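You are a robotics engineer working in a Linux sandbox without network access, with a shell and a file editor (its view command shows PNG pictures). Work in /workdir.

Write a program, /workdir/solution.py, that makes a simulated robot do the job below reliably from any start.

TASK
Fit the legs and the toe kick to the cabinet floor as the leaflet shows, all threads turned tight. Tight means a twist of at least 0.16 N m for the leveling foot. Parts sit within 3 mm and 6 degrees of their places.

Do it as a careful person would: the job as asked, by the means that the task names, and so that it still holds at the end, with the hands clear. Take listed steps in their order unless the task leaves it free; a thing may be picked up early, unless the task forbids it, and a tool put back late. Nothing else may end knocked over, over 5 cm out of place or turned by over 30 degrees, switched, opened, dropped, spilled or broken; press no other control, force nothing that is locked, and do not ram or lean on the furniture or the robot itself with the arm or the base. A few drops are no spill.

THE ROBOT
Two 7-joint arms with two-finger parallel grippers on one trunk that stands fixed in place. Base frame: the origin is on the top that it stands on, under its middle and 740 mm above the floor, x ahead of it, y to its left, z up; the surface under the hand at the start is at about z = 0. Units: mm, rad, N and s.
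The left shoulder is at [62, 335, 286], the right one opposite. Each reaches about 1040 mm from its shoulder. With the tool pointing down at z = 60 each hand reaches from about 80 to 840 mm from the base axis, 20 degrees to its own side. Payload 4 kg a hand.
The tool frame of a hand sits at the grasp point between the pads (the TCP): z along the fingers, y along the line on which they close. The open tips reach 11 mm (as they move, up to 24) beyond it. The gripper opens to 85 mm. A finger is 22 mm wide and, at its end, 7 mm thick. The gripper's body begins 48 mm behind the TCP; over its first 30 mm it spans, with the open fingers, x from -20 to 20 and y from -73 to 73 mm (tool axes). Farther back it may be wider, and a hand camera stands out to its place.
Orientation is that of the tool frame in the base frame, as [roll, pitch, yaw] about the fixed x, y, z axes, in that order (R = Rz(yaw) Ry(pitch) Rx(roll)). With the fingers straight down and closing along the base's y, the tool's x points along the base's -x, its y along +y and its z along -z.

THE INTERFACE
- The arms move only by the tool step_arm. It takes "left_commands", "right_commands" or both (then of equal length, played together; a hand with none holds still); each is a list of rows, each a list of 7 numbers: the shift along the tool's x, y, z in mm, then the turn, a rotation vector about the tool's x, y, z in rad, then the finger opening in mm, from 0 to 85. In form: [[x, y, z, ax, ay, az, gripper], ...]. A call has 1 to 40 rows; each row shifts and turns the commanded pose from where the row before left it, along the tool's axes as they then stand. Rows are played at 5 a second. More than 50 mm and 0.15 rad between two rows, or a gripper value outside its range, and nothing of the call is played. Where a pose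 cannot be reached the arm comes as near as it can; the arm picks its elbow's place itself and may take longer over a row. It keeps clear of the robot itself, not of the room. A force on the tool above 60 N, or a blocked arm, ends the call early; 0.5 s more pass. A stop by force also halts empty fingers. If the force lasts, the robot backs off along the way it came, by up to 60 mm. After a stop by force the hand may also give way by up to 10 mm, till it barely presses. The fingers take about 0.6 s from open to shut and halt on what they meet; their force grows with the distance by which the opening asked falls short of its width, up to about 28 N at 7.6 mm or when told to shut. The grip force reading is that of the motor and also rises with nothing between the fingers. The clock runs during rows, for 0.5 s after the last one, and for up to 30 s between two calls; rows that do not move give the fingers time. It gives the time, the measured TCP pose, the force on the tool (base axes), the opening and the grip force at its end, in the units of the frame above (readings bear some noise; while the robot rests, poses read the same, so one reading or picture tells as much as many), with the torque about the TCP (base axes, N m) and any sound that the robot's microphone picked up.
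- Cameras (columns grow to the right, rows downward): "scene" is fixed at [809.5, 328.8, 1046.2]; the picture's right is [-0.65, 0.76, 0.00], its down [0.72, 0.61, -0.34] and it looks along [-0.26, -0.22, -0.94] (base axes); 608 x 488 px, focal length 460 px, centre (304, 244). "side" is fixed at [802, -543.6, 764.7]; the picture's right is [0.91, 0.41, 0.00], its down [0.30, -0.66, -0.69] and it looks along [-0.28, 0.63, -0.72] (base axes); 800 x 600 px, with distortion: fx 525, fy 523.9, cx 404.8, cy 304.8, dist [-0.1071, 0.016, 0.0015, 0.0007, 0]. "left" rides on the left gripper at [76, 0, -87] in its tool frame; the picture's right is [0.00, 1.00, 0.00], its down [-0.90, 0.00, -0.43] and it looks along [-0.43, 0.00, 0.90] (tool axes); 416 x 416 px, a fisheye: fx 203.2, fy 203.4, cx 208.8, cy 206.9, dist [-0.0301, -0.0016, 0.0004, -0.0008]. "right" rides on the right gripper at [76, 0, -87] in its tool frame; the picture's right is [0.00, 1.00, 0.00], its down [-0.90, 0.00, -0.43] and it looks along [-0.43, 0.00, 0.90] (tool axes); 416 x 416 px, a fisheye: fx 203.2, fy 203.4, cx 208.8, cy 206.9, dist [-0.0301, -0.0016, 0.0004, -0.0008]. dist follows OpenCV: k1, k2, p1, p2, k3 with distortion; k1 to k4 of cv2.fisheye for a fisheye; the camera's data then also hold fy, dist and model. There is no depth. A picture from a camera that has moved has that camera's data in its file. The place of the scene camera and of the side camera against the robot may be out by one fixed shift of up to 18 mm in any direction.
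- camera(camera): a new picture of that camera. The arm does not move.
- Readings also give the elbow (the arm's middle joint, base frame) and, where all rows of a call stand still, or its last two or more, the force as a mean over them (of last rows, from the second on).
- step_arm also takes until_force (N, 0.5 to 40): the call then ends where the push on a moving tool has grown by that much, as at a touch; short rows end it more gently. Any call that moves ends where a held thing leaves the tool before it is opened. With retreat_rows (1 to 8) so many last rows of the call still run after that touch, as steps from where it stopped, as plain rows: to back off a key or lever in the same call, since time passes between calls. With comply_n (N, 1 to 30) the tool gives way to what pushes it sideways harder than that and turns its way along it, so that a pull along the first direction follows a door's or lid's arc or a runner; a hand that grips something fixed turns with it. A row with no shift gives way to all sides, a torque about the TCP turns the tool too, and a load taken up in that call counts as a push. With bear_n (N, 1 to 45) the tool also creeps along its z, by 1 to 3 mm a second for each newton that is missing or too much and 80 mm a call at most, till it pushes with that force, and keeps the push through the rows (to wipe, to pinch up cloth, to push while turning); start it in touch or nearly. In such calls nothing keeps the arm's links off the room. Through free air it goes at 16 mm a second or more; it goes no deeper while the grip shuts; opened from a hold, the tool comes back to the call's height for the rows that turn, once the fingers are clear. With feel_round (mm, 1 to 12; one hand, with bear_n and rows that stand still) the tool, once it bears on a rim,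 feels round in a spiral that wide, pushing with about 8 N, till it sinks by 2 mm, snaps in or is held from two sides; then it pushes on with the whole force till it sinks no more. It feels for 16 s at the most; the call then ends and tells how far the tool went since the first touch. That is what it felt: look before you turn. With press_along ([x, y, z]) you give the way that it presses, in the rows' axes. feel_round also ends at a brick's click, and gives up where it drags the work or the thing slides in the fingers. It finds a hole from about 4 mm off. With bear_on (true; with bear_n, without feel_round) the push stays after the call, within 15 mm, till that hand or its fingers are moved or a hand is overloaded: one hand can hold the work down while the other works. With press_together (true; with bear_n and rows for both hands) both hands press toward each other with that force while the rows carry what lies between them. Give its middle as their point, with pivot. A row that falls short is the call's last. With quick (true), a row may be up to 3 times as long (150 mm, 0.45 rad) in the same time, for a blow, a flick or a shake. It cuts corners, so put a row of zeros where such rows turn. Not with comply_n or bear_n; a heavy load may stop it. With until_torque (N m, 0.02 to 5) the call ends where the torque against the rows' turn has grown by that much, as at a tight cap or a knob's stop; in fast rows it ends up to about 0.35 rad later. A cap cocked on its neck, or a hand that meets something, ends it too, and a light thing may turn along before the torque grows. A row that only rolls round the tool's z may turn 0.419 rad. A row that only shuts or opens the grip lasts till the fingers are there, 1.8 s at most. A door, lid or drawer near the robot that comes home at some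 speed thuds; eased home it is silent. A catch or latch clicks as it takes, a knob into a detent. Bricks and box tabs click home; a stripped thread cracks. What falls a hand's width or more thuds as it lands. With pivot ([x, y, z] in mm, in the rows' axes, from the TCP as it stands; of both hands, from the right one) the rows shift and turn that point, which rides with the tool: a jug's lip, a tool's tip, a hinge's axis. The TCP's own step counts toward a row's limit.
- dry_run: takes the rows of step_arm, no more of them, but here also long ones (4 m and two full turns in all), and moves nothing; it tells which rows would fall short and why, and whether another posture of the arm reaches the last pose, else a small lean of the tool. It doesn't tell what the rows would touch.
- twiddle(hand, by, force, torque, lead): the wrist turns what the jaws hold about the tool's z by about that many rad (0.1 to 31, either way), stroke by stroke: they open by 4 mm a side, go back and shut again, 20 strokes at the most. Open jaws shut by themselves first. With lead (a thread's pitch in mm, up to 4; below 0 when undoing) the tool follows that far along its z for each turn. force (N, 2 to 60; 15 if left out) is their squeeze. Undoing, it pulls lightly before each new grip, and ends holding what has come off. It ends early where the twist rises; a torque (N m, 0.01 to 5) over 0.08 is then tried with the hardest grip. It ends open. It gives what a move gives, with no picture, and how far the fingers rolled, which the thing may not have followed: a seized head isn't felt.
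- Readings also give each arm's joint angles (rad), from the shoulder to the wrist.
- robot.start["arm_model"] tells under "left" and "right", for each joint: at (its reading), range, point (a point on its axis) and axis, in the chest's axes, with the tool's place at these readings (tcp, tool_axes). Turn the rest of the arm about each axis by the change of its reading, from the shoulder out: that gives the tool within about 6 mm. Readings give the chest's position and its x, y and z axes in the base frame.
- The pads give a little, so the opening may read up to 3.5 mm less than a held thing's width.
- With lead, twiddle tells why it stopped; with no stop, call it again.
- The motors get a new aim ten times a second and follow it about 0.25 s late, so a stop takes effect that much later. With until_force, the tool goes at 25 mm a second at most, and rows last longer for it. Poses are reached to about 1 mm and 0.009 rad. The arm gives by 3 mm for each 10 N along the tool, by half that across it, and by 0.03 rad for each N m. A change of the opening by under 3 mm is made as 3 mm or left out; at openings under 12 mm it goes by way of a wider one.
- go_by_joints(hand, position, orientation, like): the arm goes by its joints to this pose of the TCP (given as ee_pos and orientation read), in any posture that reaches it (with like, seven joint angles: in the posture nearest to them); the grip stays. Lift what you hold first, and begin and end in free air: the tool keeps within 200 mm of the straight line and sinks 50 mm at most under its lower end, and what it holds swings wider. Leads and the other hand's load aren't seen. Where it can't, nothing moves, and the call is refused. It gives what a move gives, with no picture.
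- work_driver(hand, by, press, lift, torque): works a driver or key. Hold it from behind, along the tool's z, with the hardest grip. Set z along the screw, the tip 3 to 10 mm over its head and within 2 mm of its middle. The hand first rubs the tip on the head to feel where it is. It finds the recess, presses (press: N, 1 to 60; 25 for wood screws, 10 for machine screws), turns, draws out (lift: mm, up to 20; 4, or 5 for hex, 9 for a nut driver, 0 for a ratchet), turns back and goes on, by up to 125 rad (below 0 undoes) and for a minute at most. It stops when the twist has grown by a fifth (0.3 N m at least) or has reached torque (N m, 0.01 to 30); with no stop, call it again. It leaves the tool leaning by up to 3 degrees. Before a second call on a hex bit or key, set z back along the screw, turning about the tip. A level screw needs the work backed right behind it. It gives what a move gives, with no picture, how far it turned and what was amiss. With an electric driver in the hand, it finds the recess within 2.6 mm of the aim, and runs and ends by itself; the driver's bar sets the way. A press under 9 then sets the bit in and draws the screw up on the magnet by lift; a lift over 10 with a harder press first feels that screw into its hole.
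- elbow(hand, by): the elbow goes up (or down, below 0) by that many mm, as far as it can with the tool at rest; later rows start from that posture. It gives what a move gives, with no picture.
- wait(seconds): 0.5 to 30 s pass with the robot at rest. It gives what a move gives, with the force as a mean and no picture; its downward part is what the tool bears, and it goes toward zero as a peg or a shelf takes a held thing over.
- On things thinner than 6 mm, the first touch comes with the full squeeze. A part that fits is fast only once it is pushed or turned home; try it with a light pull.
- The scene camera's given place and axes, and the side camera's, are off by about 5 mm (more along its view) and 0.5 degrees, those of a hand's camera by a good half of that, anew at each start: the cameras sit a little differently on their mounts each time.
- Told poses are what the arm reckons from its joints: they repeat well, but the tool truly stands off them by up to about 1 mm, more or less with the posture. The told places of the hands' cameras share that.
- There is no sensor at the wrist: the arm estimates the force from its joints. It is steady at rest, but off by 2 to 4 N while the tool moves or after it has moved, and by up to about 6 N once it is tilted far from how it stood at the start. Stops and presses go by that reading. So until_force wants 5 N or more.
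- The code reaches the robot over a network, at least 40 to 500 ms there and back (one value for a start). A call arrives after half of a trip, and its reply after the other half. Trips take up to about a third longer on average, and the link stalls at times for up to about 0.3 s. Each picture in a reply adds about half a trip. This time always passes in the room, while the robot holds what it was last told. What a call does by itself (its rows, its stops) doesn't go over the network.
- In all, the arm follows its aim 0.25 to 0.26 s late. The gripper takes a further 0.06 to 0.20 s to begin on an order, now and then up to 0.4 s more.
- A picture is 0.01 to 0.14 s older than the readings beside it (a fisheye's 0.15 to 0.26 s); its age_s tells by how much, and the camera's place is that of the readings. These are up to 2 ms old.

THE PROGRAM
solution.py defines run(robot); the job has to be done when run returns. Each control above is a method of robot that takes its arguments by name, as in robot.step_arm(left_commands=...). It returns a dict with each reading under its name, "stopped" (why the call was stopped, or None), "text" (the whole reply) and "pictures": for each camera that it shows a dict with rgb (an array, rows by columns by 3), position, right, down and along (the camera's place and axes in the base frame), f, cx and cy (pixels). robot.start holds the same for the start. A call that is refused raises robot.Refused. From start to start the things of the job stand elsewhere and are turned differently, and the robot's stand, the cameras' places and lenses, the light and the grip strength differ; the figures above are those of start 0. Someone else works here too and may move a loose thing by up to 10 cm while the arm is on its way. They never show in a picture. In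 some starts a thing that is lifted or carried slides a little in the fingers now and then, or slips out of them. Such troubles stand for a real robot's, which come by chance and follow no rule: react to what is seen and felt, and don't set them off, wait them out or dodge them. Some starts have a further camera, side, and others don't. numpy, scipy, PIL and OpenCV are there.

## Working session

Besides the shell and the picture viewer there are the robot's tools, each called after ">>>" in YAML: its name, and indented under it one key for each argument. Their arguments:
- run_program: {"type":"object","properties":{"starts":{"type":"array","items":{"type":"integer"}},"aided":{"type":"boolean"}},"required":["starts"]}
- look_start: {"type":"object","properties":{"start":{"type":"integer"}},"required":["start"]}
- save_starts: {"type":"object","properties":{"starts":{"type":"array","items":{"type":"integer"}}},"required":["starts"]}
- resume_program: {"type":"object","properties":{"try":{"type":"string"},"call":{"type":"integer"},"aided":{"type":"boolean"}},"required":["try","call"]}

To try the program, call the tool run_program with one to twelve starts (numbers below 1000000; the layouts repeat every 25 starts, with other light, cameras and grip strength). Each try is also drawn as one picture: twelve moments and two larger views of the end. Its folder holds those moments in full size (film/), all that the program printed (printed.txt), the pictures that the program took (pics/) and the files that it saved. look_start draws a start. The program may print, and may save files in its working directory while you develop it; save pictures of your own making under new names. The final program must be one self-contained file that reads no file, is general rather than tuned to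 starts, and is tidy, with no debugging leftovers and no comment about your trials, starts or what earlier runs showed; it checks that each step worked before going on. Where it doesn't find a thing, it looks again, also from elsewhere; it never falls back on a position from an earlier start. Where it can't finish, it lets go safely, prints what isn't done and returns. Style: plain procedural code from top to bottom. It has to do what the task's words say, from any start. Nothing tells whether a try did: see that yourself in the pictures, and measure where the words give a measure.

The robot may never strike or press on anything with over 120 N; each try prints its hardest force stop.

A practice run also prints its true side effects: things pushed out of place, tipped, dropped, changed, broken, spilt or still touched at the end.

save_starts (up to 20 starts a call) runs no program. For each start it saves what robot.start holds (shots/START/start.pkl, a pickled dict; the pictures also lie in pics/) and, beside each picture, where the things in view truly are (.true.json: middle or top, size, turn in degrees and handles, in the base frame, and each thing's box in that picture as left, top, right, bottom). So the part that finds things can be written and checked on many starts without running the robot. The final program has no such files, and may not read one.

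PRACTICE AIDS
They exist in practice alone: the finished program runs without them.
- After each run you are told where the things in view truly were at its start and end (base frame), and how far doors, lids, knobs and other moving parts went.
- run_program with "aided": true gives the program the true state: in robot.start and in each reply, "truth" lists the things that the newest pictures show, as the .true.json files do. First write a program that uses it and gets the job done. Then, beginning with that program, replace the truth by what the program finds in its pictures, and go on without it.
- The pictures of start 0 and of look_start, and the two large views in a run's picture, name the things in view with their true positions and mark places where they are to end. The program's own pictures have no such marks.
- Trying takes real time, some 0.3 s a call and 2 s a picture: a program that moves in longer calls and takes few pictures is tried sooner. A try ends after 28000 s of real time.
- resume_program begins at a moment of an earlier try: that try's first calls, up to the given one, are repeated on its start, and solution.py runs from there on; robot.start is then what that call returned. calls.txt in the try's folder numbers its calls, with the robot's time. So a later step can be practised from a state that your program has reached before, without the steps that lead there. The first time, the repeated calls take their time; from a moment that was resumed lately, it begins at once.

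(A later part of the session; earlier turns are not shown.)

```bash
cd /workdir; cat src/h_job.py
```

```text
# ---------------------------------------------------------------- handling the parts

def settle(job, hand, goal):
    """A straight move that is corrected till the tool stands where it should."""
    for _ in range(3):
        stop = move(job, hand, goal, step=15)
        if stop or np.linalg.norm((tool_pose(job, hand) - goal)[:3, 3]) < 0.5:
            return stop
    return None


def holds(job, plan):
    return abs(job["last"][plan["hand"] + "_grip_width"] - plan["width"] + 0.5) < 4


def loaded(job, hand):
    """Whether the fingers are shut on anything."""
    return job["opening"][hand] == 0 and job["last"][hand + "_grip_width"] > 4


def pose_in_hand(job, hand, part):
    part["pose"] = tool_pose(job, hand) @ part["held"]
    return part["pose"]


def let_go(job, hand, opening):
    set_fingers(job, hand, opening)
    return move(job, hand, backed(tool_pose(job, hand), APPROACH), step=15)


def grip(job, part, plan):
    """Looks at a part once more and shuts the fingers on it. False if they do not hold it."""
    hand, kind = plan["hand"], part["kind"]
    if travel(job, hand, backed(part["pose"] @ plan["grip"], APPROACH), plan["opening"]):
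        return False
    slack = (1.5, 1.5, 0.3, 0.05, 0.05, 0.3) if kind == "board" else (1.5, 1.5, 0.3, 0.5, 0.5, 2)
    pose, matched = fit(kind, part["pose"], [look(job, hand)], slack, others(job, part))
    if matched < 0.35:
        return False
    tool = pose @ plan["grip"]
    if move(job, hand, backed(tool, 35), step=15) or move(job, hand, tool, step=4, until_force=12):
        move(job, hand, backed(tool, APPROACH), step=15)
        return False
    if np.linalg.norm((tool_pose(job, hand) - tool)[:3, 3]) > 1:
        move(job, hand, tool)
    miss = (inverse(tool) @ tool_pose(job, hand))[:3, 3]
    part["held"] = frame(-miss * (1, 0, 1)) @ inverse(plan["grip"])      # the pads centre it
    part["touched"] = True
    set_fingers(job, hand, 0)
    if not holds(job, plan):
        let_go(job, hand, plan["opening"])
        return False
    return True


def take(job, part, plan):
    """Grips a part and lifts it. False if the hand does not hold it afterwards."""
    if not grip(job, part, plan):
        return False
    move(job, plan["hand"], shifted(tool_pose(job, plan["hand"]), Z * 80), step=12)
    pose_in_hand(job, plan["hand"], part)
    return holds(job, plan)


def measure_in_hand(job, hand, part, view):
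    """Updates how the part sits between the fingers; it may have slid or tipped in them."""
    between_pads, expected = view["tool"] @ frame((0, 0, 10)), pose_in_hand(job, hand, part)
    close = (1.5, 0.7, 1.5, 0.7, 1.5, 3), between_pads, (4, 4, 3, 2.5, 2.5)
    wide = (5, 0.7, 8, 0.7, 10, 5), between_pads, (14, 8, 5, 3, 2.5)
    ways = [view["tool"][:3, 2]] + [-Z] * int(view["tool"][2, 2] > -0.98)
    guesses = [(expected, close), (expected, wide)]
    guesses += [(shifted(expected, way * drop), search)
                for drop, search in ((5, close), (10, close), (12, wide)) for way in ways]
    guesses += [(between_pads @ turned(Y, tip) @ inverse(between_pads) @ expected, wide) for tip in (16, -16)]
    tries = []
    for guess, search in guesses:
        pose, matched = refine("held ring" if part["kind"] == "ring" else part["kind"], guess, [view],
                               others(job, part), *search)
        tries.append((matched + 0.06 * (not tries), pose))
        if matched > 0.75:
            break
    matched, pose = max(tries, key=lambda tried: tried[0])
    if part["kind"] == "tube" and unit((view["camera"] - pose)[:3, 3]) @ pose[:3, 2] > 0.85:
        pose = turned_like(pose, expected)      # seen from behind, the barrel hides the tenon
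    if matched > 0.45:
        part["held"] = inverse(view["tool"]) @ pose
    return pose_in_hand(job, hand, part)


def sight_target(job, part, plan, goal):
    """Carries the part over its goal (floor's frame) and measures both. False if that fails."""
    hand = plan["hand"]
    for _ in range(2):
        hover = hover_over(job["floor"]["pose"] @ goal @ inverse(part["held"]), part["kind"])
        stop = travel(job, hand, hover, load=part)
        pose_in_hand(job, hand, part)
        if stop or not holds(job, plan):
            return None
        view = look(job, hand)
        if part["kind"] != "board":
            measure_in_hand(job, hand, part, view)
        if follow_floor(job, hand, view, part):
            return view
    return None


def lower(job, hand, part, pose, step, force):
    """Lowers the held part towards a pose, till it touches. Returns how far short of it it stays."""
    move(job, hand, pose @ inverse(part["held"]), step=step, until_force=force)
    return pose_in_hand(job, hand, part)[2, 3] - pose[2, 3]


def find_mouth(job, hand, part, mouth):
    """Leads the held part into the mouth of its place. Returns whether it has gone in.

    Rubbing round would tip a ring in the fingers and rock a tube, so rings and feet dab round first.
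    """
    for count in range(9 if part["kind"] in ("ring", "foot") else 1):
        aim = shifted(mouth, apply(turned(Z, 137.5 * count), 1.1 * np.sqrt(count) * X))
        if settle(job, hand, shifted(aim, Z * 5) @ inverse(part["held"])):
            return False
        if lower(job, hand, part, shifted(aim, -Z * 9), 2, 6) < (3.5 if part["kind"] == "tube" else 5):
            return True
    if part["kind"] != "ring":
        tool = tool_pose(job, hand)
        play(job, hand, [tool] * 10, bear_n=10, feel_round=3, press_along=(-tool[2, :3]).tolist())
    return pose_in_hand(job, hand, part)[2, 3] < mouth[2, 3] - 2.5


def push_in(job, hand, part, mouth, seat):
    """Pushes the held part through the mouth of its place. Returns how far over its seat it ends."""
    if find_mouth(job, hand, part, mouth):
        felt = (part["pose"] - mouth)[:3, 3] * (0.5, 0.5, 0)
        for _ in range(3):
            if part["pose"][2, 3] > seat[2, 3] + 12:
                lower(job, hand, part, shifted(seat, felt + Z * 9), 4, 9)
            if lower(job, hand, part, shifted(seat, felt - Z * 2), 2, 8) < 4 or part["kind"] == "foot":
                break
    return pose_in_hand(job, hand, part)[2, 3] - seat[2, 3]


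def insert(job, part, plan, socket):
    """Fits the held tube, ring or foot and lets go. If it fails, the hand may still hold the part."""
    hand, kind = plan["hand"], part["kind"]
    goal = inverse(job["floor"]["pose"]) @ plan["goal"]
    for twist in (0, 0, 6, -6, 12, -12) if kind == "tube" else (0, 0, 2, -2):
        view = sight_target(job, part, plan, goal)
        if view is None:
            return False
        seat = job["floor"]["pose"] @ goal
        if kind != "ring":
            period = 90 if kind == "tube" else 1
            seat = seat @ turned(Z, period * round(yaw_of(inverse(seat) @ part["pose"]) / period))
        seat = seat @ turned(Z, twist)
        mouth = shifted(seat, Z * TRAVEL_IN[kind])
        if kind != "tube":
            tube = fitted(job, "tube", socket)
            tube["pose"], matched = fit("tube", tube["pose"], [view], (0.5, 0.5, 0.3, 1.5, 1.5, 0.01),
                                        others(job, tube), frame(apply(tube["pose"], (0, 0, 11))),
                                        (7, 5, 3, 2.5, 2.5))
            if matched < 0.4 and not tube.get("rechecked"):
                tube["doubted"] = True
                return False
            mouth[:2, 3] = apply(tube["pose"], (0, 0, TUBE_LENGTH))[:2]
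            seat[:2, 3] = apply(tube["pose"], (0, 0, seat[2, 3] - PANEL_TOP))[:2]
        height = push_in(job, hand, part, mouth, seat)
        if not holds(job, plan):
            return False
        if height < (3 if kind == "tube" else TRAVEL_IN[kind] - 7):     # a pull would draw the tube out
            part["pose"], part["socket"] = seat, socket
            let_go(job, hand, plan["release"])
            return True
        move(job, hand, shifted(tool_pose(job, hand), Z * (mouth[2, 3] + 25 - part["pose"][2, 3])), step=6)
    return False


def round_its_tube(job, ring, socket):
    """Whether a ring is well down its tube, and can be turned home there."""
    offset = inverse(seat_of(job, "ring", socket)) @ ring["pose"]
    return np.linalg.norm(offset[:2, 3]) < 6 and offset[2, 3] < 45 and abs(yaw_of(offset)) < 70


def turn_home(job, ring, plan, socket):
    """Turns the gripped ring round its tube till the lug is over its place, pushes it down and lets go."""
    hand, seat = plan["hand"], seat_of(job, "ring", socket)
    seat[:2, 3] = pose_in_hand(job, hand, ring)[:2, 3]
    over = shifted(seat, Z * max(8, ring["pose"][2, 3] - SOCKET_TOP))
    play(job, hand, [pose @ inverse(ring["held"]) for pose in line(ring["pose"], over, 2)], until_force=12)
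    lower(job, hand, ring, shifted(seat, -Z * 2), 2, 8)
    ring["pose"], ring["socket"] = seat, socket
    let_go(job, hand, plan["release"])
    return True


def in_seat(job, part, socket):
    kind = part["kind"]
    offset = inverse(seat_of(job, kind, socket)) @ shifted(part["pose"], Z * THREAD * part.get("tight", 0))
    return (np.linalg.norm(apply(offset, MARKS[kind]) - MARKS[kind], axis=1).max() < 3.5
            and tilt_of(offset) < 5 and (kind != "ring" or abs(yaw_of(offset)) < 6))


def confirm(job, hand, part, views=()):
    """Whether a fitted part is seen in its seat; looks from elsewhere in doubt."""
    kind, views = part["kind"], list(views)
    for count in (1, 2, 3):
        if len(views) < count:
            views = look_at(job, hand, apply(part["pose"], MARKS[kind][count % len(MARKS[kind])]), views, part)
        if len(views) < len(MARKS[kind]):
            continue
        check_floor(job, views)
        slack = (1.5, 1.5, 1, 0.5, 0.2, 2) if kind == "board" else (1.5, 1.5, 3, 1.5, 1.5, 4)
        pose, matched = fit(kind, part["pose"], views, slack, others(job, part), reaches=(7, 5, 3, 2.5, 2.5))
        if matched > 0.4:
            part["pose"] = pose
            if in_seat(job, part, part["socket"]):
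                return True
    return False


def set_down(job, part, plan, goal):
    """Lowers the held part onto what is under the goal, or under the hand if it cannot get there."""
    hand = plan["hand"]
    above = shifted(goal, Z * 70) @ inverse(part["held"])
    if travel(job, hand, above, load=part) or move(job, hand, shifted(above, -Z * 40), step=15):
        goal = shifted(pose_in_hand(job, hand, part), -Z * part["pose"][2, 3])
    if loaded(job, hand):
        lower(job, hand, part, shifted(goal, -Z * 10), 3, 7)
    let_go(job, hand, plan["opening"])


def lay_down(job, part, plan):
    """Sets the held part down at the plan's goal. If it fails, the hand may still hold the part."""
    hand = plan["hand"]
    stop = travel(job, hand, shifted(plan["goal"], Z * 70) @ inverse(part["held"]), load=part)
    pose_in_hand(job, hand, part)
    if stop or not holds(job, plan):
        return False
    measure_in_hand(job, hand, part, look(job, hand))
    if lower(job, hand, part, shifted(plan["goal"], -Z * 10), 4, 7) > 20:
        move(job, hand, shifted(tool_pose(job, hand), Z * 60), step=12)
        return False
    let_go(job, hand, plan["release"])
    return True


def tighten(job, foot):
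    """Screws a foot that stands in its bore in, and notes whether it ends tight and at its depth."""
    tools = np.array([pointing_down(foot["pose"][:3, 3] + (0, 0, 46), heading) for heading in range(0, 360, 15)])
    costs = {hand: strain(job["arms"][hand], backed(tools, APPROACH))
             + np.abs(posture(job["arms"][hand], tools)[:, 6]) / 10 for hand in HANDS}
    hand = min(HANDS, key=lambda hand: costs[hand].min() - 0.3 * (hand == foot["seen by"]))
    work_with(job, hand)
    tool = tools[costs[hand].argmin()]
    if travel(job, hand, backed(tool, APPROACH), 70):
        return
    view = look(job, hand)
    if not follow_floor(job, hand, view):
        return
    foot["pose"], matched = refine("foot", foot["pose"], [view], others(job, foot), (3, 3, 1, 1, 1, 12))
    if matched < 0.4:
        foot["doubted"] = True
        return
    tool[:3, 3] = apply(foot["pose"], (0, 0, 35)) + (0, 0, 11)
    if move(job, hand, backed(tool, 25), step=15) or move(job, hand, tool, step=4, until_force=12):
        move(job, hand, backed(tool, APPROACH), step=15)
        return
    settle(job, hand, tool)
    for _ in range(3):
        stop = order(job, "twiddle", hand=hand, by=25, force=20, torque=0.25, lead=4)
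        tight = "rose to the torque" in job["last"]["text"]
        if tight or stop:
            break
    foot["pose"] = shifted(foot["pose"], Z * (tool_pose(job, hand) - tool)[2, 3])
    let_go(job, hand, 70)
    foot["tight"] = tight
    foot["tight"] = tight and confirm(job, hand, foot, [look(job, hand)])


def slots_of(job):
    return np.array([apply(fitted(job, "ring", socket)["pose"], SLOT) for socket in (0, 1)])


def stand_board(job, board, plan):
    """Stands the held board on the panel before the rings, which levels it, and measures it there
    against the ring that the camera sees. Returns that ring's socket, or None."""
    hand, front = plan["hand"], seat_of(job, "board", 0) @ frame((12, 0, 0))
    for height in (pose_in_hand(job, hand, board)[2, 3] - PANEL_TOP, 30):
        if move(job, hand, shifted(front, Z * height) @ inverse(board["held"]), step=12):
            return None
    if lower(job, hand, board, shifted(front, -Z * 12), 2, 6) > 35 or not holds(job, plan):
        return None
    view = look(job, hand)
    level = frame((*board["pose"][:2, 3], PANEL_TOP)) @ turned(Z, yaw_of(board["pose"]))
    level = fit("board", level, [view], (0.7, 0.01, 0.5, 0.05, 0.1, 0.3), others(job, board),
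                level @ frame((0, 0, 70)))[0]
    tries = [fit("hooks", level @ frame((0, along, 0)), [view], (0.01, 3, 0.01, 0.01, 0.01, 0.01),
                 others(job, board) + [{"kind": "slab", "pose": level}], level)
             for along in (0, -5, 5, -10, 10)]
    board["pose"] = tries[np.argmax([matched for _, matched in tries] + 0.1 * np.eye(len(tries))[0])][0]
    board["held"] = inverse(view["tool"]) @ board["pose"]
    socket = np.linalg.norm(slots_of(job) - view["camera"][:3, 3], axis=1).argmin()
    ring = fitted(job, "ring", socket)
    pose, matched = fit("ring", ring["pose"], [view], (1, 1, 0.1, 0.1, 0.1, 1), others(job, ring))
    if matched > 0.3:
        shift_floor(job, shifted(job["floor"]["pose"], apply(pose, SLOT) - slots_of(job)[socket]))
    return socket


def push_home(job, hand, board, seat):
    """Pushes the hooked board down, and returns how far over its seat it ends.

    It is drawn outward meanwhile, and turned if need be, so that the hooks' plates pass the lugs.
    """
    move(job, hand, seat @ frame((2, 0, 5)) @ inverse(board["held"]), step=1, until_force=12)
    for twist in (0, -0.45, 0.9, -0.45):
        if twist:
            over = at_height(board["pose"], PANEL_TOP + 8) @ turned(Z, twist)
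            move(job, hand, over @ inverse(board["held"]), step=2, until_force=12)
        height = lower(job, hand, board, at_height(pose_in_hand(job, hand, board), PANEL_TOP - 2), 2, 8) - 2
        if height < 0.65:
            break
    move(job, hand, shifted(tool_pose(job, hand), -2 * seat[:3, 0]))
    return height


def hang_board(job, board, plan):
    """Hooks the held board into the rings and lets go. If it fails, the hand may still hold it."""
    hand = plan["hand"]
    if sight_target(job, board, plan, inverse(job["floor"]["pose"]) @ plan["goal"]) is None:
        return False
    for twist in (0, 0.3, -0.3, 0.6, -0.6, 0):
        socket = stand_board(job, board, plan)
        if socket is None:
            break
        slots = slots_of(job)
        along = slots[0] - slots[1]
        heading = np.degrees(np.arctan2(-along[0], along[1]))
        tongue = (-13.7, np.linalg.norm(along) / 2 * (1 - 2 * socket), 0)
        seat = frame((*slots[socket, :2], PANEL_TOP)) @ turned(Z, heading + twist) @ frame(np.negative(tongue))
        move(job, hand, shifted(tool_pose(job, hand), Z * (TONGUE + 7)), step=8)
        if find_mouth(job, hand, board, shifted(seat, Z * TONGUE)) and push_home(job, hand, board, seat) < 2.5:
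            board["pose"], board["socket"] = seat, 0
            let_go(job, hand, plan["release"])
            return True
        move(job, hand, shifted(seat, Z * 32) @ inverse(board["held"]), step=5)
    if holds(job, plan):
        move(job, hand, seat_of(job, "board", 0) @ frame((12, 0, 32)) @ inverse(board["held"]), step=12)
        move(job, hand, shifted(tool_pose(job, hand), Z * 110), step=15)
    return False


# ---------------------------------------------------------------- the job

ATTEMPTS = {"tube": 14, "ring": 14, "foot": 14, "tighten": 7, "board": 7, "search": 3}


def shove(job, part):
    """Pushes a part that no grip is free on into the open, and finds it again."""
    hand, tool, shift = next(shoves(job, part), (None, None, None))
    if hand is None:
        survey(job)
        return
    work_with(job, hand)
    if not travel(job, hand, backed(tool, APPROACH), 0):
        if not move(job, hand, tool, step=4, until_force=10):
            move(job, hand, shifted(tool, shift), step=3, until_force=10)
            move(job, hand, shifted(tool_pose(job, hand), -4 * unit(shift)))
        move(job, hand, backed(tool_pose(job, hand), APPROACH), step=15)
    set_fingers(job, hand, 40)
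    part["touched"] = True
    search_near(job, hand, part)


def choose(job, kind, socket):
    """The loose part that is best taken next, its plan if any, and whether that ends in the seat.

    A part that lies on the floor panel comes first, as it may be in the way.
    """
    parts = [part for part in loose(job, kind) if top_below([job["floor"]], middle_of(part))] or loose(job, kind)
    for stage, goal_lists in enumerate(zip(*(stages(job, part, socket) for part in parts))):
        options = []
        for part, goals in zip(parts, goal_lists):
            failures = part.get("failures", 0)
            ways = list(itertools.islice(plans(job, part, goals), 1 + 6 * (failures // 2))) if goals else []
            if ways:
                options.append((ways[-1]["cost"] + failures - 0.7 * ("seen by" in part), part, ways[-1]))
        if options:
            return (*min(options, key=lambda option: option[0])[1:], stage == 0)
    return parts[job["random"].integers(len(parts))], None, False


def bring(job, part, plan, socket):
    """Brings a part to its seat and lets go. If it fails, the hand may still hold the part."""
    if part["kind"] == "board":
        return take(job, part, plan) and hang_board(job, part, plan)
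    if part["kind"] == "ring" and round_its_tube(job, part, socket):
        return grip(job, part, plan) and turn_home(job, part, plan, socket)
    return take(job, part, plan) and insert(job, part, plan, socket)


def rings_seated(job, hand):
    """Measures the rings, which the work on the feet may have shaken out of their seats."""
    rings = [fitted(job, "ring", socket) for socket in (0, 1)]
    for ring in rings:
        ring["doubted"] = not confirm(job, hand, ring) and not ring.pop("rechecked", False)
    return not any(ring["doubted"] for ring in rings)


def fit_part(job, kind, socket):
    """One attempt at bringing a part of this kind to its seat, or nearer to it."""
    for _ in range(4):
        part, plan, direct = choose(job, kind, socket)
        hand = plan["hand"] if plan else nearer_hand(part)
        if part.get("seen by") == hand:
            break
        inspect(job, hand, part)
        if not loose(job, kind):
            return
    else:
        return
    if plan is None:
        shove(job, part)
        return
    origin = part["pose"]
    work_with(job, hand)
    if kind == "board" and not rings_seated(job, hand):
        return
    if direct and bring(job, part, plan, socket):
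        if confirm(job, hand, part, [look(job, hand)]):
            return
        del part["socket"]
    if direct or not (take(job, part, plan) and lay_down(job, part, plan)):
        part["failures"] = part.get("failures", 0) + 1
    if loaded(job, hand):
        set_down(job, part, plan, origin)
    elif job["opening"][hand] == 0:
        let_go(job, hand, plan["release"])
    inspect(job, hand, part)


def recheck(job):
    """Looks again at the fitted parts that are in doubt, and takes note of parts that fell into a seat."""
    for part in [part for part in job["things"] if part.pop("doubted", False)]:
        hand = nearer_hand(part)
        work_with(job, hand)
        part["rechecked"] = confirm(job, hand, part)
        if not part["rechecked"] and "tight" not in part:
            del part["socket"]
            inspect(job, hand, part)
    for kind, count in NEEDED.items():
        for part, socket in itertools.product(loose(job, kind), range(count)):
            if in_seat(job, part, socket) and not fitted(job, kind, socket):
                part["socket"], part["rechecked"] = socket, True


def open_steps(job):
    """What is still to do, in the leaflet's order; the socket farthest from the parts comes first."""
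    steps = []
    for kind, count in NEEDED.items():
        source = np.mean([middle_of(part) for part in loose(job, kind)] or [np.zeros(3)], axis=0)
        if kind == "foot":
            steps += [("tighten", part["socket"]) for part in job["things"]
                      if part["kind"] == "foot" and "socket" in part and not part.get("tight")]
        steps += sorted([(kind, socket) for socket in range(count) if not fitted(job, kind, socket)],
                        key=lambda step: -np.linalg.norm(seat_of(job, *step)[:3, 3] - source))
    return steps


def prepare(robot):
    """The job's state after the first survey."""
    floor = {"kind": "floor", "pose": frame((0, 0, -1000))}
    job = {"robot": robot, "last": robot.start, "opening": {hand: 85.0 for hand in HANDS},
           "arms": {hand: arm_of(robot.start, hand) for hand in HANDS}, "floor": floor,
           "mounts": {hand: np.eye(4) for hand in HANDS}, "wood": {}, "calibrated": False,
           "random": np.random.default_rng(0)}
    job["things"] = [floor] + [{"kind": "arm base", "pose": frame(arm["shoulder"] * (1, 1, 0))}
                               for arm in job["arms"].values()]
    for hand in HANDS:
        park(job, hand)
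    for _ in range(3):
        if missing_kinds(job) or not job["calibrated"]:
            survey(job)
    return job


def run(robot):
    job, attempts = prepare(robot), {}
    while job["calibrated"] and open_steps(job):
        kind, socket = open_steps(job)[0]
        action = kind if kind == "tighten" or loose(job, kind) else "search"
        count = attempts[action, kind, socket] = attempts.get((action, kind, socket), 0) + 1
        if count > ATTEMPTS[action]:
            break
        if action == "search" or count % 5 == 0:
            survey(job)
        elif action == "tighten":
            tighten(job, fitted(job, "foot", socket))
        else:
            fit_part(job, kind, socket)
        recheck(job)
    for hand in HANDS:
        park(job, hand)
    for kind, socket in open_steps(job):
        print("Not done:", kind, socket)
```

```bash
cd /workdir; cat src/a_geometry.py src/b_things.py src/c_sight.py
```

```text
"""Fits the legs and the toe kick to a cabinet floor.

Order of the leaflet: four leg tubes into the sockets, two rings over the tubes of the toe kick
side, four leveling feet screwed tight, the toe kick board hooked into the rings.

Every thing is a model made of convex solids. The hand cameras find the models in their pictures;
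the same models tell which grips are free. Lengths are in mm, and a pose is a 4 x 4 matrix.
"""
import functools
import itertools

import cv2
import numpy as np
from numpy.linalg import inv as inverse
from scipy import ndimage
from scipy.spatial.transform import Rotation

X, Y, Z = np.eye(3)
HANDS = ("left", "right")


# ---------------------------------------------------------------- poses

def frame(place=(0, 0, 0), turn=(0, 0, 0)):
    """The pose with this place and this rotation vector."""
    pose = np.eye(4)
    pose[:3, :3] = cv2.Rodrigues(np.array(turn, float))[0]
    pose[:3, 3] = place
    return pose


def turned(axis, degrees):
    return frame(turn=np.asarray(axis) * np.radians(degrees))


def apply(pose, points):
    return np.asarray(points, float) @ pose[:3, :3].T + pose[:3, 3]


def unit(vectors):
    return vectors / (np.linalg.norm(vectors, axis=-1, keepdims=True) + 1e-12)


def apart(first, second):
    """The level distance between two places."""
    return np.linalg.norm(np.subtract(first, second)[..., :2], axis=-1)


def rotation_vector(matrix):
    return Rotation.from_matrix(matrix[:3, :3]).as_rotvec()


def swing(start, end):
    """The rotation vector of the shortest turn from one direction to another."""
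    axis = np.cross(start, end)
    if np.linalg.norm(axis) < 1e-9:
        axis = np.cross(start, X if abs(start[0]) < 0.9 else Y) * 1e-9
    return axis / np.linalg.norm(axis) * np.arctan2(np.linalg.norm(axis), start @ end)


def yaw_of(pose):
    return np.degrees(np.arctan2(pose[1, 0] - pose[0, 1], pose[0, 0] + pose[1, 1]))


def tilt_of(pose):
    return np.degrees(np.arccos(np.clip(pose[2, 2], -1, 1)))


# ---------------------------------------------------------------- models

def rectangle(x0, x1, y0, y1):
    return np.array([[x0, y0], [x1, y0], [x1, y1], [x0, y1]], float)


def circle(radius, corners=24):
    angles = np.arange(corners) * 2 * np.pi / corners
    return radius * np.stack([np.cos(angles), np.sin(angles)], 1)


def edge_samples(starts, ends, first, second, spacing):
    """Rows of: point, direction of its edge, and the two vectors that belong to that edge."""
    rows = []
    for a, b, u, v in zip(starts, ends, first, second):
        count = int(np.linalg.norm(b - a) / spacing + 0.987)
        points = a + (np.arange(count)[:, None] + 0.5) / max(count, 1) * (b - a)
        rows.append(np.hstack([points, np.tile(np.r_[unit(b - a), u, v], (count, 1))]))
    return np.vstack(rows).reshape(-1, 4, 3)


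def prism(outline, z0, z1, pose=np.eye(4), spacing=2.5):
    """A convex solid: an anticlockwise outline drawn up from z0 to z1, then put at the pose."""
    count = len(outline)
    low, high = (apply(pose, np.c_[outline, np.full(count, z)]) for z in (z0, z1))
    up = np.tile(pose[:3, 2], (count, 1))
    sides = unit(np.cross(np.roll(low, -1, 0) - low, up))
    normals = np.vstack([sides, up[0], -up[0]])
    edges = edge_samples(np.vstack([low, high, low]),
                         np.vstack([np.roll(low, -1, 0), np.roll(high, -1, 0), high]),
                         np.vstack([sides, sides, sides]),
                         np.vstack([-up, up, np.roll(sides, 1, 0)]), spacing)
    corners = np.vstack([low, high])
    radius = np.linalg.norm(corners - corners.mean(0), axis=1).max()
    return {"normals": normals, "offsets": (corners @ normals.T).max(0), "edges": edges,
            "hull": np.vstack([corners, edges[::4, 0]]) if radius > 50 else corners,
            "middle": corners.mean(0), "radius": radius}


def opening_rim(outline, z, pose=np.eye(4), spacing=2.0):
    """The rim of a dark opening in a face that looks along the pose's z."""
    points = apply(pose, np.c_[outline, np.full(len(outline), z)])
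    ends = np.roll(points, -1, 0)
    up = np.tile(pose[:3, 2], (len(points), 1))
    return edge_samples(points, ends, up, unit(np.cross(ends - points, up)), spacing)


def model(solids, rims=(), contrast="light", dark=True):
    """Solids, rims of openings in them, the map that outlines them, and whether they are dark in it."""
    hull = np.vstack([solid["hull"] for solid in solids])
    ends = np.cumsum([len(solid["hull"]) for solid in solids])
    middle = (hull.min(0) + hull.max(0)) / 2
    return {"solids": list(solids), "edges": np.vstack([solid["edges"] for solid in solids]),
            "rims": np.vstack(list(rims) + [np.zeros((0, 4, 3))]), "contrast": contrast, "dark": dark,
            "hull": hull, "spans": list(zip(np.r_[0, ends[:-1]], ends)), "middle": middle,
            "radius": np.linalg.norm(hull - middle, axis=1).max()}


def distance_to(shape, pose, points):
    """How far each point lies outside the shape (at least); below zero inside it."""
    local = apply(inverse(pose), points)
    return np.min([(local @ solid["normals"].T - solid["offsets"]).max(-1)
                   for solid in shape["solids"]], axis=0)


def entry_of_rays(shape, pose, origin, ends):
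    """The share of the way from origin to each end at which the ray meets the shape, or inf."""
    back = inverse(pose)
    origin = apply(back, origin)
    rays = apply(back, ends) - origin
    squares = (rays * rays).sum(1)
    entry = np.full(len(rays), np.inf)
    for solid in shape["solids"]:
        towards = solid["middle"] - origin
        near = np.nonzero(towards @ towards - np.maximum(rays @ towards, 0) ** 2 / squares
                          < solid["radius"] ** 2)[0]
        if len(near):
            rates = rays[near] @ solid["normals"].T + 1e-12
            shares = (solid["offsets"] - solid["normals"] @ origin) / rates
            first = np.where(rates < 0, shares, 0).max(1).clip(0)
            last = np.where(rates > 0, shares, np.inf).min(1)
            entry[near] = np.minimum(entry[near], np.where(first < last, first, np.inf))
    return entry


# ---------------------------------------------------------------- the things of the job

SOCKETS = [(72, 105), (72, -105), (-72, 105), (-72, -105)]      # the first two: toe kick side
PANEL_TOP, SOCKET_TOP, TUBE_LENGTH, FOOT_LENGTH, BOARD_HEIGHT = 18, 40, 90, 42, 85
THREAD, TONGUE = 12, 14.5           # how far a foot screws in, and a tongue goes into its slot
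SLOT = (29.7, 0, 20)                # the mouth of a ring's slot


def socket_solids(x, y):
    at = frame((x, y, 0))
    solids = [prism(rectangle(-22, 35.6 if x > 0 else 22, -22, 22), PANEL_TOP, SOCKET_TOP, at),
              prism(rectangle(-12, 12, -36, 36), PANEL_TOP, 21, at)]
    if x > 0:
        solids += [prism(rectangle(24, 35.6, side - 2.6, side + 2.6), 30, 46, at)
                   for side in (-19.4, 19.4)]
    return solids


def lobes():
    """Six pointed bars whose ends are the twelve lobes of a foot's head."""
    half = np.array([[21.8, -5.5], [24.3, -1], [24.3, 1], [21.8, 5.5]])
    return [prism(np.vstack([half, -half]), 28.5, 41.3, turned(Z, angle)) for angle in range(0, 180, 30)]


def ring_wall():
    """Twelve pieces that leave the bore open."""
    arc = circle(1)[:3]
    return [prism(np.vstack([20.5 * arc, 16.8 * arc[[2, 0]]]), 0, 20, turned(Z, angle))
            for angle in range(0, 360, 30)]


def hook_solids(y):
    """Plate, bridge and tongue."""
    return [prism(rectangle(-7.6, -6, y - 13.5, y + 13.5), 42, 66.5, spacing=1.5),
            prism(rectangle(-15.5, -6, y - 9.2, y + 9.2), 43, 51.4, spacing=1.5),
            prism(rectangle(-15.5, -11.9, y - 9.2, y + 9.2), 27.5, 51.4, spacing=1.5)]


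SLAB = prism(rectangle(-6, 6, -150, 150), 0, BOARD_HEIGHT, spacing=4)
LUG, SLOT_RIM = prism(rectangle(17.5, 35.4, -15.1, 15.1), 0, 20), opening_rim(rectangle(27, 32.4, -10.7, 10.7), 20)
SHAPES = {
    "tube": model([prism(rectangle(-10.8, 10.8, -10.8, 10.8), 0, 22, spacing=1.2),
                   prism(circle(15.9), 22, TUBE_LENGTH)], [opening_rim(circle(10.3), TUBE_LENGTH)]),
    "ring": model([prism(circle(20.5), 0, 20), LUG], [SLOT_RIM, opening_rim(circle(16.6), 20)], "woody"),
    "held ring": model(ring_wall() + [LUG], [SLOT_RIM], "backdrop"),
    "foot": model([prism(circle(9.4, 16), 0, 29), prism(circle(19.5, 12), 29, FOOT_LENGTH)] + lobes()),
    "slab": model([SLAB]),
    "hooks": model(hook_solids(105) + hook_solids(-105), contrast="bright"),
    "board": model([SLAB] + hook_solids(105) + hook_solids(-105), contrast="blue", dark=False),
    "sockets": model(sum((socket_solids(x, y) for x, y in SOCKETS), [])),
    "floor": model([prism(rectangle(-130, 130, -150, 150), 0, PANEL_TOP, spacing=8)]
                   + sum((socket_solids(x, y) for x, y in SOCKETS), [])),
    "rack": model([prism(rectangle(-150, 150, -130, 130), 0, 34, spacing=8),
                   prism(rectangle(-124, -96, -66, 46), 34, 52, spacing=200)], dark=False),
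    "stand": model([prism(rectangle(-95, 95, -100, 100), 0, 20, spacing=8)], dark=False),
    "leaflet": model([prism(np.array([[-96, 0], [97, 0], [-96, 266]]), -210, 210, turned(X, 90), 12)],
                     dark=False),
    "arm base": model([prism(circle(52, 12), 0, 340, spacing=100)]),
}
FLAT_TOPS = {"floor": PANEL_TOP, "rack": 34, "stand": 20}
TALL_THINGS = ("board", "leaflet", "arm base")
# How a part can rest: its tilt, how deep it stands in a hole, and the odds of that.
RESTS = {"tube": [(0, 0, 1), (0, 16, 1), (90, 0, 1), (180, 0, 0.8)], "ring": [(0, 0, 1), (90, 0, 0.8)],
         "foot": [(0, 0, 1), (0, 28, 1), (61, 0, 1), (90, 0, 1), (180, 0, 0.9)],
         "board": [(0, 0, 1), (90, 0, 0.9), (-80, 0, 0.9)]}
# The places on a part that a look at it is aimed at.
MARKS = {"tube": [(0, 0, 45)], "ring": [(20, 0, 20)], "foot": [(0, 0, 30)],
         "board": [(-16, 105, 52), (-16, -105, 52)]}
LIKE_TURNS = {"tube": (0, 22, 45, 67), "foot": (0, 10, 20)}
# How a part can sit round or in a fitted tube: its heights and tilts, and the headings that differ.
ON_LEG = {"ring": ([(43, 0), (60, 0), (80, 0), (100, 0), (100, 16), (100, -16)], range(0, 360, 15)),
          "foot": ([(92, 0)], (0, 10, 20))}
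DARK_PARTS = {"tube": "tube", "ring": "ring", "foot": "foot", "floor": "sockets", "board": "hooks"}


# ---------------------------------------------------------------- the gripper

def finger_tip(opening):
    """How far the finger tips reach beyond the TCP."""
    return np.sqrt(57.5 ** 2 - (opening / 2 - 5.7) ** 2) - 33.2


@functools.lru_cache(maxsize=None)
def gripper_shape(opening):
    """The gripper with its wrist and camera in the tool frame, at an opening in whole mm."""
    tip, pad = finger_tip(opening), opening / 2
    joint = np.array([pad + 7.5, tip - 44.3])
    closing = np.arcsin(36.8 / 57.5) - np.arcsin((pad - 5.7) / 57.5)
    crank = np.array([30.6, -84]) + 31.8 * np.array([np.cos(closing - 0.13), np.sin(closing - 0.13)])
    pins = np.array([joint, joint + (18.2, -6.8), crank, (30.6, -84), (13, -77.5)])
    links = (pins[:, None] + circle(7, 8)).reshape(-1, 2)
    finger = np.array([[pad, tip], [pad + 7.5, tip], [pad + 14, tip - 38], [pad, tip - 42]])
    across = np.array([[0, 0, 1, 0], [1, 0, 0, 0], [0, 1, 0, 0], [0, 0, 0, 1]], float)
    solids = []
    for side in (1, -1):
        for outline, half in ((finger, 11), (links, 20)):
            hull = cv2.convexHull((outline * (side, 1)).astype(np.float32))[:, 0].astype(float)
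            solids.append(prism(hull, -half, half, across, 6))
    solids.append(prism(circle(1, 12) * (38, 44), -140, -63, spacing=12))
    seen = model(solids)
    solids += [prism(rectangle(40, 100, -24, 24), -122, -72, spacing=8),        # camera and bracket
               prism(rectangle(20, 80, -8, 8), -122, -72, spacing=15),
               prism(rectangle(40, 100, -46, 46), -165, -128, spacing=12),      # housing behind it
               prism(rectangle(-59, -30, -17, 17), -118, -74, spacing=8),       # box opposite to it
               prism(circle(50, 12), -260, -125, spacing=30), prism(circle(72, 12), -350, -260, spacing=30)]
    return {"seen": seen, "whole": model(solids), "points": model(solids)["edges"][:, 0]}


SHAPES["gripper"] = gripper_shape(85)["whole"]


# ---------------------------------------------------------------- pictures

def project(view, points, camera=None):
    """Where points lie in a hand camera's fisheye picture."""
    camera = view["camera"] if camera is None else camera
    local = (points - camera[:3, 3]) @ camera[:3, :3]
    off_axis = np.hypot(local[..., 0], local[..., 1]) + 1e-9
    angle = np.minimum(np.arctan2(off_axis, local[..., 2]), 1.5)
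    k, square = view["dist"], angle * angle
    scale = angle * (1 + square * (k[0] + square * (k[1] + square * (k[2] + square * k[3])))) / off_axis
    return local[..., :2] * scale[..., None] * view["focal"] + view["centre"]


def sample(image, pixels, smooth=cv2.INTER_LINEAR):
    """The image's values at a two-dimensional array of pixels; zero outside it."""
    return cv2.remap(image, pixels.astype(np.float32), None, smooth)


def paint(mask, view, shape, pose, lowest=-np.inf):
    """Fills the shape's silhouette into a mask, without what lies under the lowest height."""
    points = apply(pose, shape["hull"])
    points[:, 2] = np.maximum(points[:, 2], lowest)
    pixels = np.round(project(view, points) * 16).astype(np.int32)
    for first, last in shape["spans"]:
        cv2.fillConvexPoly(mask, cv2.convexHull(pixels[first:last]), 1, cv2.LINE_8, 4)
    return mask


def widened(mask, pixels):
    return cv2.dilate(mask, cv2.getStructuringElement(cv2.MORPH_ELLIPSE, (2 * pixels + 1,) * 2))


def view_of(picture, hand, tool, opening):
    told = frame(picture["position"])
    axes = np.stack([picture["right"], picture["down"], picture["along"]], 1)
    told[:3, :3] = Rotation.from_matrix(axes).as_matrix()
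    return {"hand": hand, "told": told, "camera": told, "tool": tool, "opening": opening,
            "rgb": picture["rgb"], "dist": np.array(picture["dist"], float),
            "focal": np.array([picture["f"], picture.get("fy", picture["f"])], float),
            "centre": np.array([picture["cx"], picture["cy"]], float)}


def unhidden(view, margin):
    """The pixels inside the lens circle that the own gripper leaves free."""
    height, width = view["rgb"].shape[:2]
    gripper = gripper_shape(int(np.clip(round(view["opening"]), 0, 85)))["seen"]
    hidden = widened(paint(np.zeros((height, width), np.uint8), view, gripper, view["tool"]), margin)
    rows, columns = np.ogrid[:height, :width]
    return (hidden == 0) & (np.hypot(columns - width / 2, rows - height / 2) < 0.475 * width)


def wood_colour(views):
    """The colour that this camera gives the table's wood."""
    spots = np.stack(np.meshgrid(np.arange(200, 680, 10), np.arange(-520, 520, 10), [0]), -1)[:, :, 0]
    colours = []
    for view in views:
        pixels = project(view, spots)
        colours.append(sample(view["rgb"], pixels)[sample(unhidden(view, 12).astype(np.uint8), pixels) > 0])
    colours = np.vstack(colours).astype(float)
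    warmth = (colours[:, 0] - colours[:, 2]) / (colours[:, 0] + colours[:, 2] + 20)
    return np.median(colours[warmth > np.median(warmth)], axis=0)


def develop(job, view):
    """Adds the camera's true pose and the maps that the searches use, measured against the wood."""
    view["camera"] = view["told"] @ job["mounts"][view["hand"]]
    red, green, blue = np.moveaxis(cv2.GaussianBlur(view["rgb"].astype(np.float32), (0, 0), 0.7)
                                   / job["wood"][view["hand"]].astype(np.float32), 2, 0)
    grey = (blue + 0.02) / (red + 0.02)
    view["bright"], view["blue"] = (red + green + blue) / 3, blue
    view["woody"] = (1.75 * red - blue) / 0.75
    view["light"] = (view["woody"] + view["bright"]) / 2
    view["backdrop"] = view["woody"] + 1.5 * np.clip(view["bright"] - 1.1, 0, 1)
    view["dark"] = (np.clip(np.maximum(0.66 - view["light"], grey - red - 0.54) / 0.2, 0, 1)
                    * np.clip(0.4 + np.maximum((grey - 1.03) / 0.3, (0.34 - red) / 0.2), 0.3, 1))
    view["pale"] = np.clip((view["light"] - 0.9) / 0.35, 0, 1)
    view["paper"] = np.clip((grey - 1.2) / 0.15, 0, 1)
    view["white"] = np.clip((blue - 1.5) / 0.4, 0, 1) * view["paper"]
    view["orange"] = 0.35 + 0.65 * np.clip((0.93 - grey) / 0.09, 0, 1) * np.clip(red / 0.2 - 2.7, 0, 1)
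    view["free"] = unhidden(view, 3).astype(np.float32)
    return view


# ---------------------------------------------------------------- fitting a model to its edges

def outline(shape, pose, view, others):
    """The points of the shape's visible outline and rims (own frame), the way out of it, and
    which of the points belong to the outline."""
    eye = view["camera"][:3, 3]
    own_eye = apply(inverse(pose), eye)
    edges, rims = shape["edges"], shape["rims"]
    facing = np.einsum("nij,nj->ni", edges[:, 2:], edges[:, 0] - own_eye)
    edges = edges[facing[:, 0] * facing[:, 1] < 0]
    rims = rims[(rims[:, 2] * unit(rims[:, 0] - own_eye)).sum(1) < -0.3]
    both = np.vstack([edges, rims])
    points, is_edge = both[:, 0], np.arange(len(both)) < len(edges)
    out = unit(np.cross(both[:, 1], points - own_eye))
    out *= np.sign((out * (both[:, 3] + both[:, 2] * is_edge[:, None])).sum(1))[:, None]
    pixel = np.linalg.norm(points - own_eye, axis=1, keepdims=True) / view["focal"][0]
    beside = apply(pose, points + 3 * pixel * out)
    good = np.where(is_edge, np.isinf(entry_of_rays(shape, pose, eye, beside))
                    & np.isinf(entry_of_rays(shape, pose, eye, apply(pose, points + 0.3 * out))),
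                    entry_of_rays(shape, pose, eye, apply(pose, points)) > 0.995)
    for other in others:
        entry = entry_of_rays(SHAPES[other["kind"]], other["pose"], eye, beside)
        good &= entry > 0.995
        if other["kind"] in DARK_PARTS:
            good &= ~is_edge | np.isinf(entry_of_rays(SHAPES[DARK_PARTS[other["kind"]]],
                                                      other["pose"], eye, beside))
    return points[good], out[good], is_edge[good]


def find_edges(view, shape, points, out, is_edge, reach):
    """Looks along the way out for the step from dark to light. Gives pixel, normal and weight."""
    pixels = project(view, points)
    normals = unit(project(view, points + 0.5 * out) - pixels)
    steps = np.arange(-reach, reach + 0.01, 0.5)
    track = pixels[:, None] + normals[:, None] * steps[:, None]
    slope = np.gradient(np.where(is_edge[:, None], sample(view[shape["contrast"]], track, cv2.INTER_CUBIC),
                                 sample(view["bright"], track, cv2.INTER_CUBIC)), 0.5, axis=1)
    if not shape["dark"]:
        slope = 2 * np.abs(slope)
    best = (slope * np.exp(-0.5 * (steps / reach) ** 2))[:, 1:-1].argmax(1) + 1
    before, peak, after = (slope[np.arange(len(best)), best + shift] for shift in (-1, 0, 1))
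    offset = steps[best] + np.clip(0.25 * (before - after) / np.minimum(before - 2 * peak + after, -1e-6),
                                   -0.5, 0.5)
    free = sample(view["free"], track).min(1) > 0.99
    weight = (peak >= np.maximum(before, after)) * np.clip((peak - 0.025) / 0.06, 0, 1)
    return (pixels + normals * offset[:, None])[free], normals[free], weight[free], free


def solve(shape, poses_at, views, slack, reaches, others=()):
    """Finds the values for which poses_at(values, view) = (camera, thing) fits the edges.

    slack tells how far from zero each value may well be. Also gives the share of the outline
    that lies on an edge in the end.
    """
    slack = np.array(slack, float)
    values, nudges, matched = np.zeros(len(slack)), np.diag(np.minimum(slack * 0.01, 1e-2)), 0
    for reach in reaches:
        matrix, pull = np.diag(slack ** -2), -values * slack ** -2
        good = total = 0
        for view in views:
            camera, pose = poses_at(values, view)
            moved = dict(view, camera=camera)
            points, out, is_edge = outline(shape, pose, moved, others)
            if len(points) < 4:
                continue
            found, normals, weight, free = find_edges(moved, shape, apply(pose, points),
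                                                      out @ pose[:3, :3].T, is_edge, reach)
            misses = np.array([((found - project(view, apply(pose, points[free]), camera)) * normals).sum(1)
                               for camera, pose in (poses_at(values + nudge, view)
                                                    for nudge in [0, *nudges])])
            rates = (misses[0] - misses[1:]) / nudges.diagonal()[:, None]
            good, total = good + (weight * (np.abs(misses[0]) < 1)).sum(), total + len(weight)
            weight = weight / (1 + (5 * misses[0] / reach) ** 2)
            matrix += (rates * weight) @ rates.T
            pull += (rates * weight) @ misses[0]
        values = values + np.linalg.solve(matrix, pull)
        matched = good / max(total, 30)
    return values, matched


def fit(kind, pose, views, slack, others=(), about=None, reaches=(5, 4, 3, 2.5, 2.5)):
    """Fits a thing's pose. slack: mm along and degrees round the axes of the frame `about`."""
    if about is None:
        about = frame(apply(pose, SHAPES[kind]["middle"]))
    local = inverse(about) @ pose

    def poses_at(values, view):
        return view["camera"], about @ frame(values[:3], np.radians(values[3:])) @ local

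    values, matched = solve(SHAPES[kind], poses_at, views, slack, reaches, others)
    return poses_at(values, views[0])[1], matched


def calibrate(job, hand, floor, views):
    """Finds how the hand's camera sits on its mount, together with the floor's pose."""
    def poses_at(values, view):
        return (view["camera"] @ frame(values[:3], np.radians(values[3:6])),
                floor @ frame((*values[6:8], 0), Z * np.radians(values[8])))

    values, matched = solve(SHAPES["sockets"], poses_at, views, [4, 4, 5, 0.4, 0.4, 0.4, 15, 15, 5],
                            (9, 8, 6, 4, 3, 2.5, 2.5))
    job["mounts"][hand] = job["mounts"][hand] @ frame(values[:3], np.radians(values[3:6]))
    return poses_at(values, views[0])[1], matched
```

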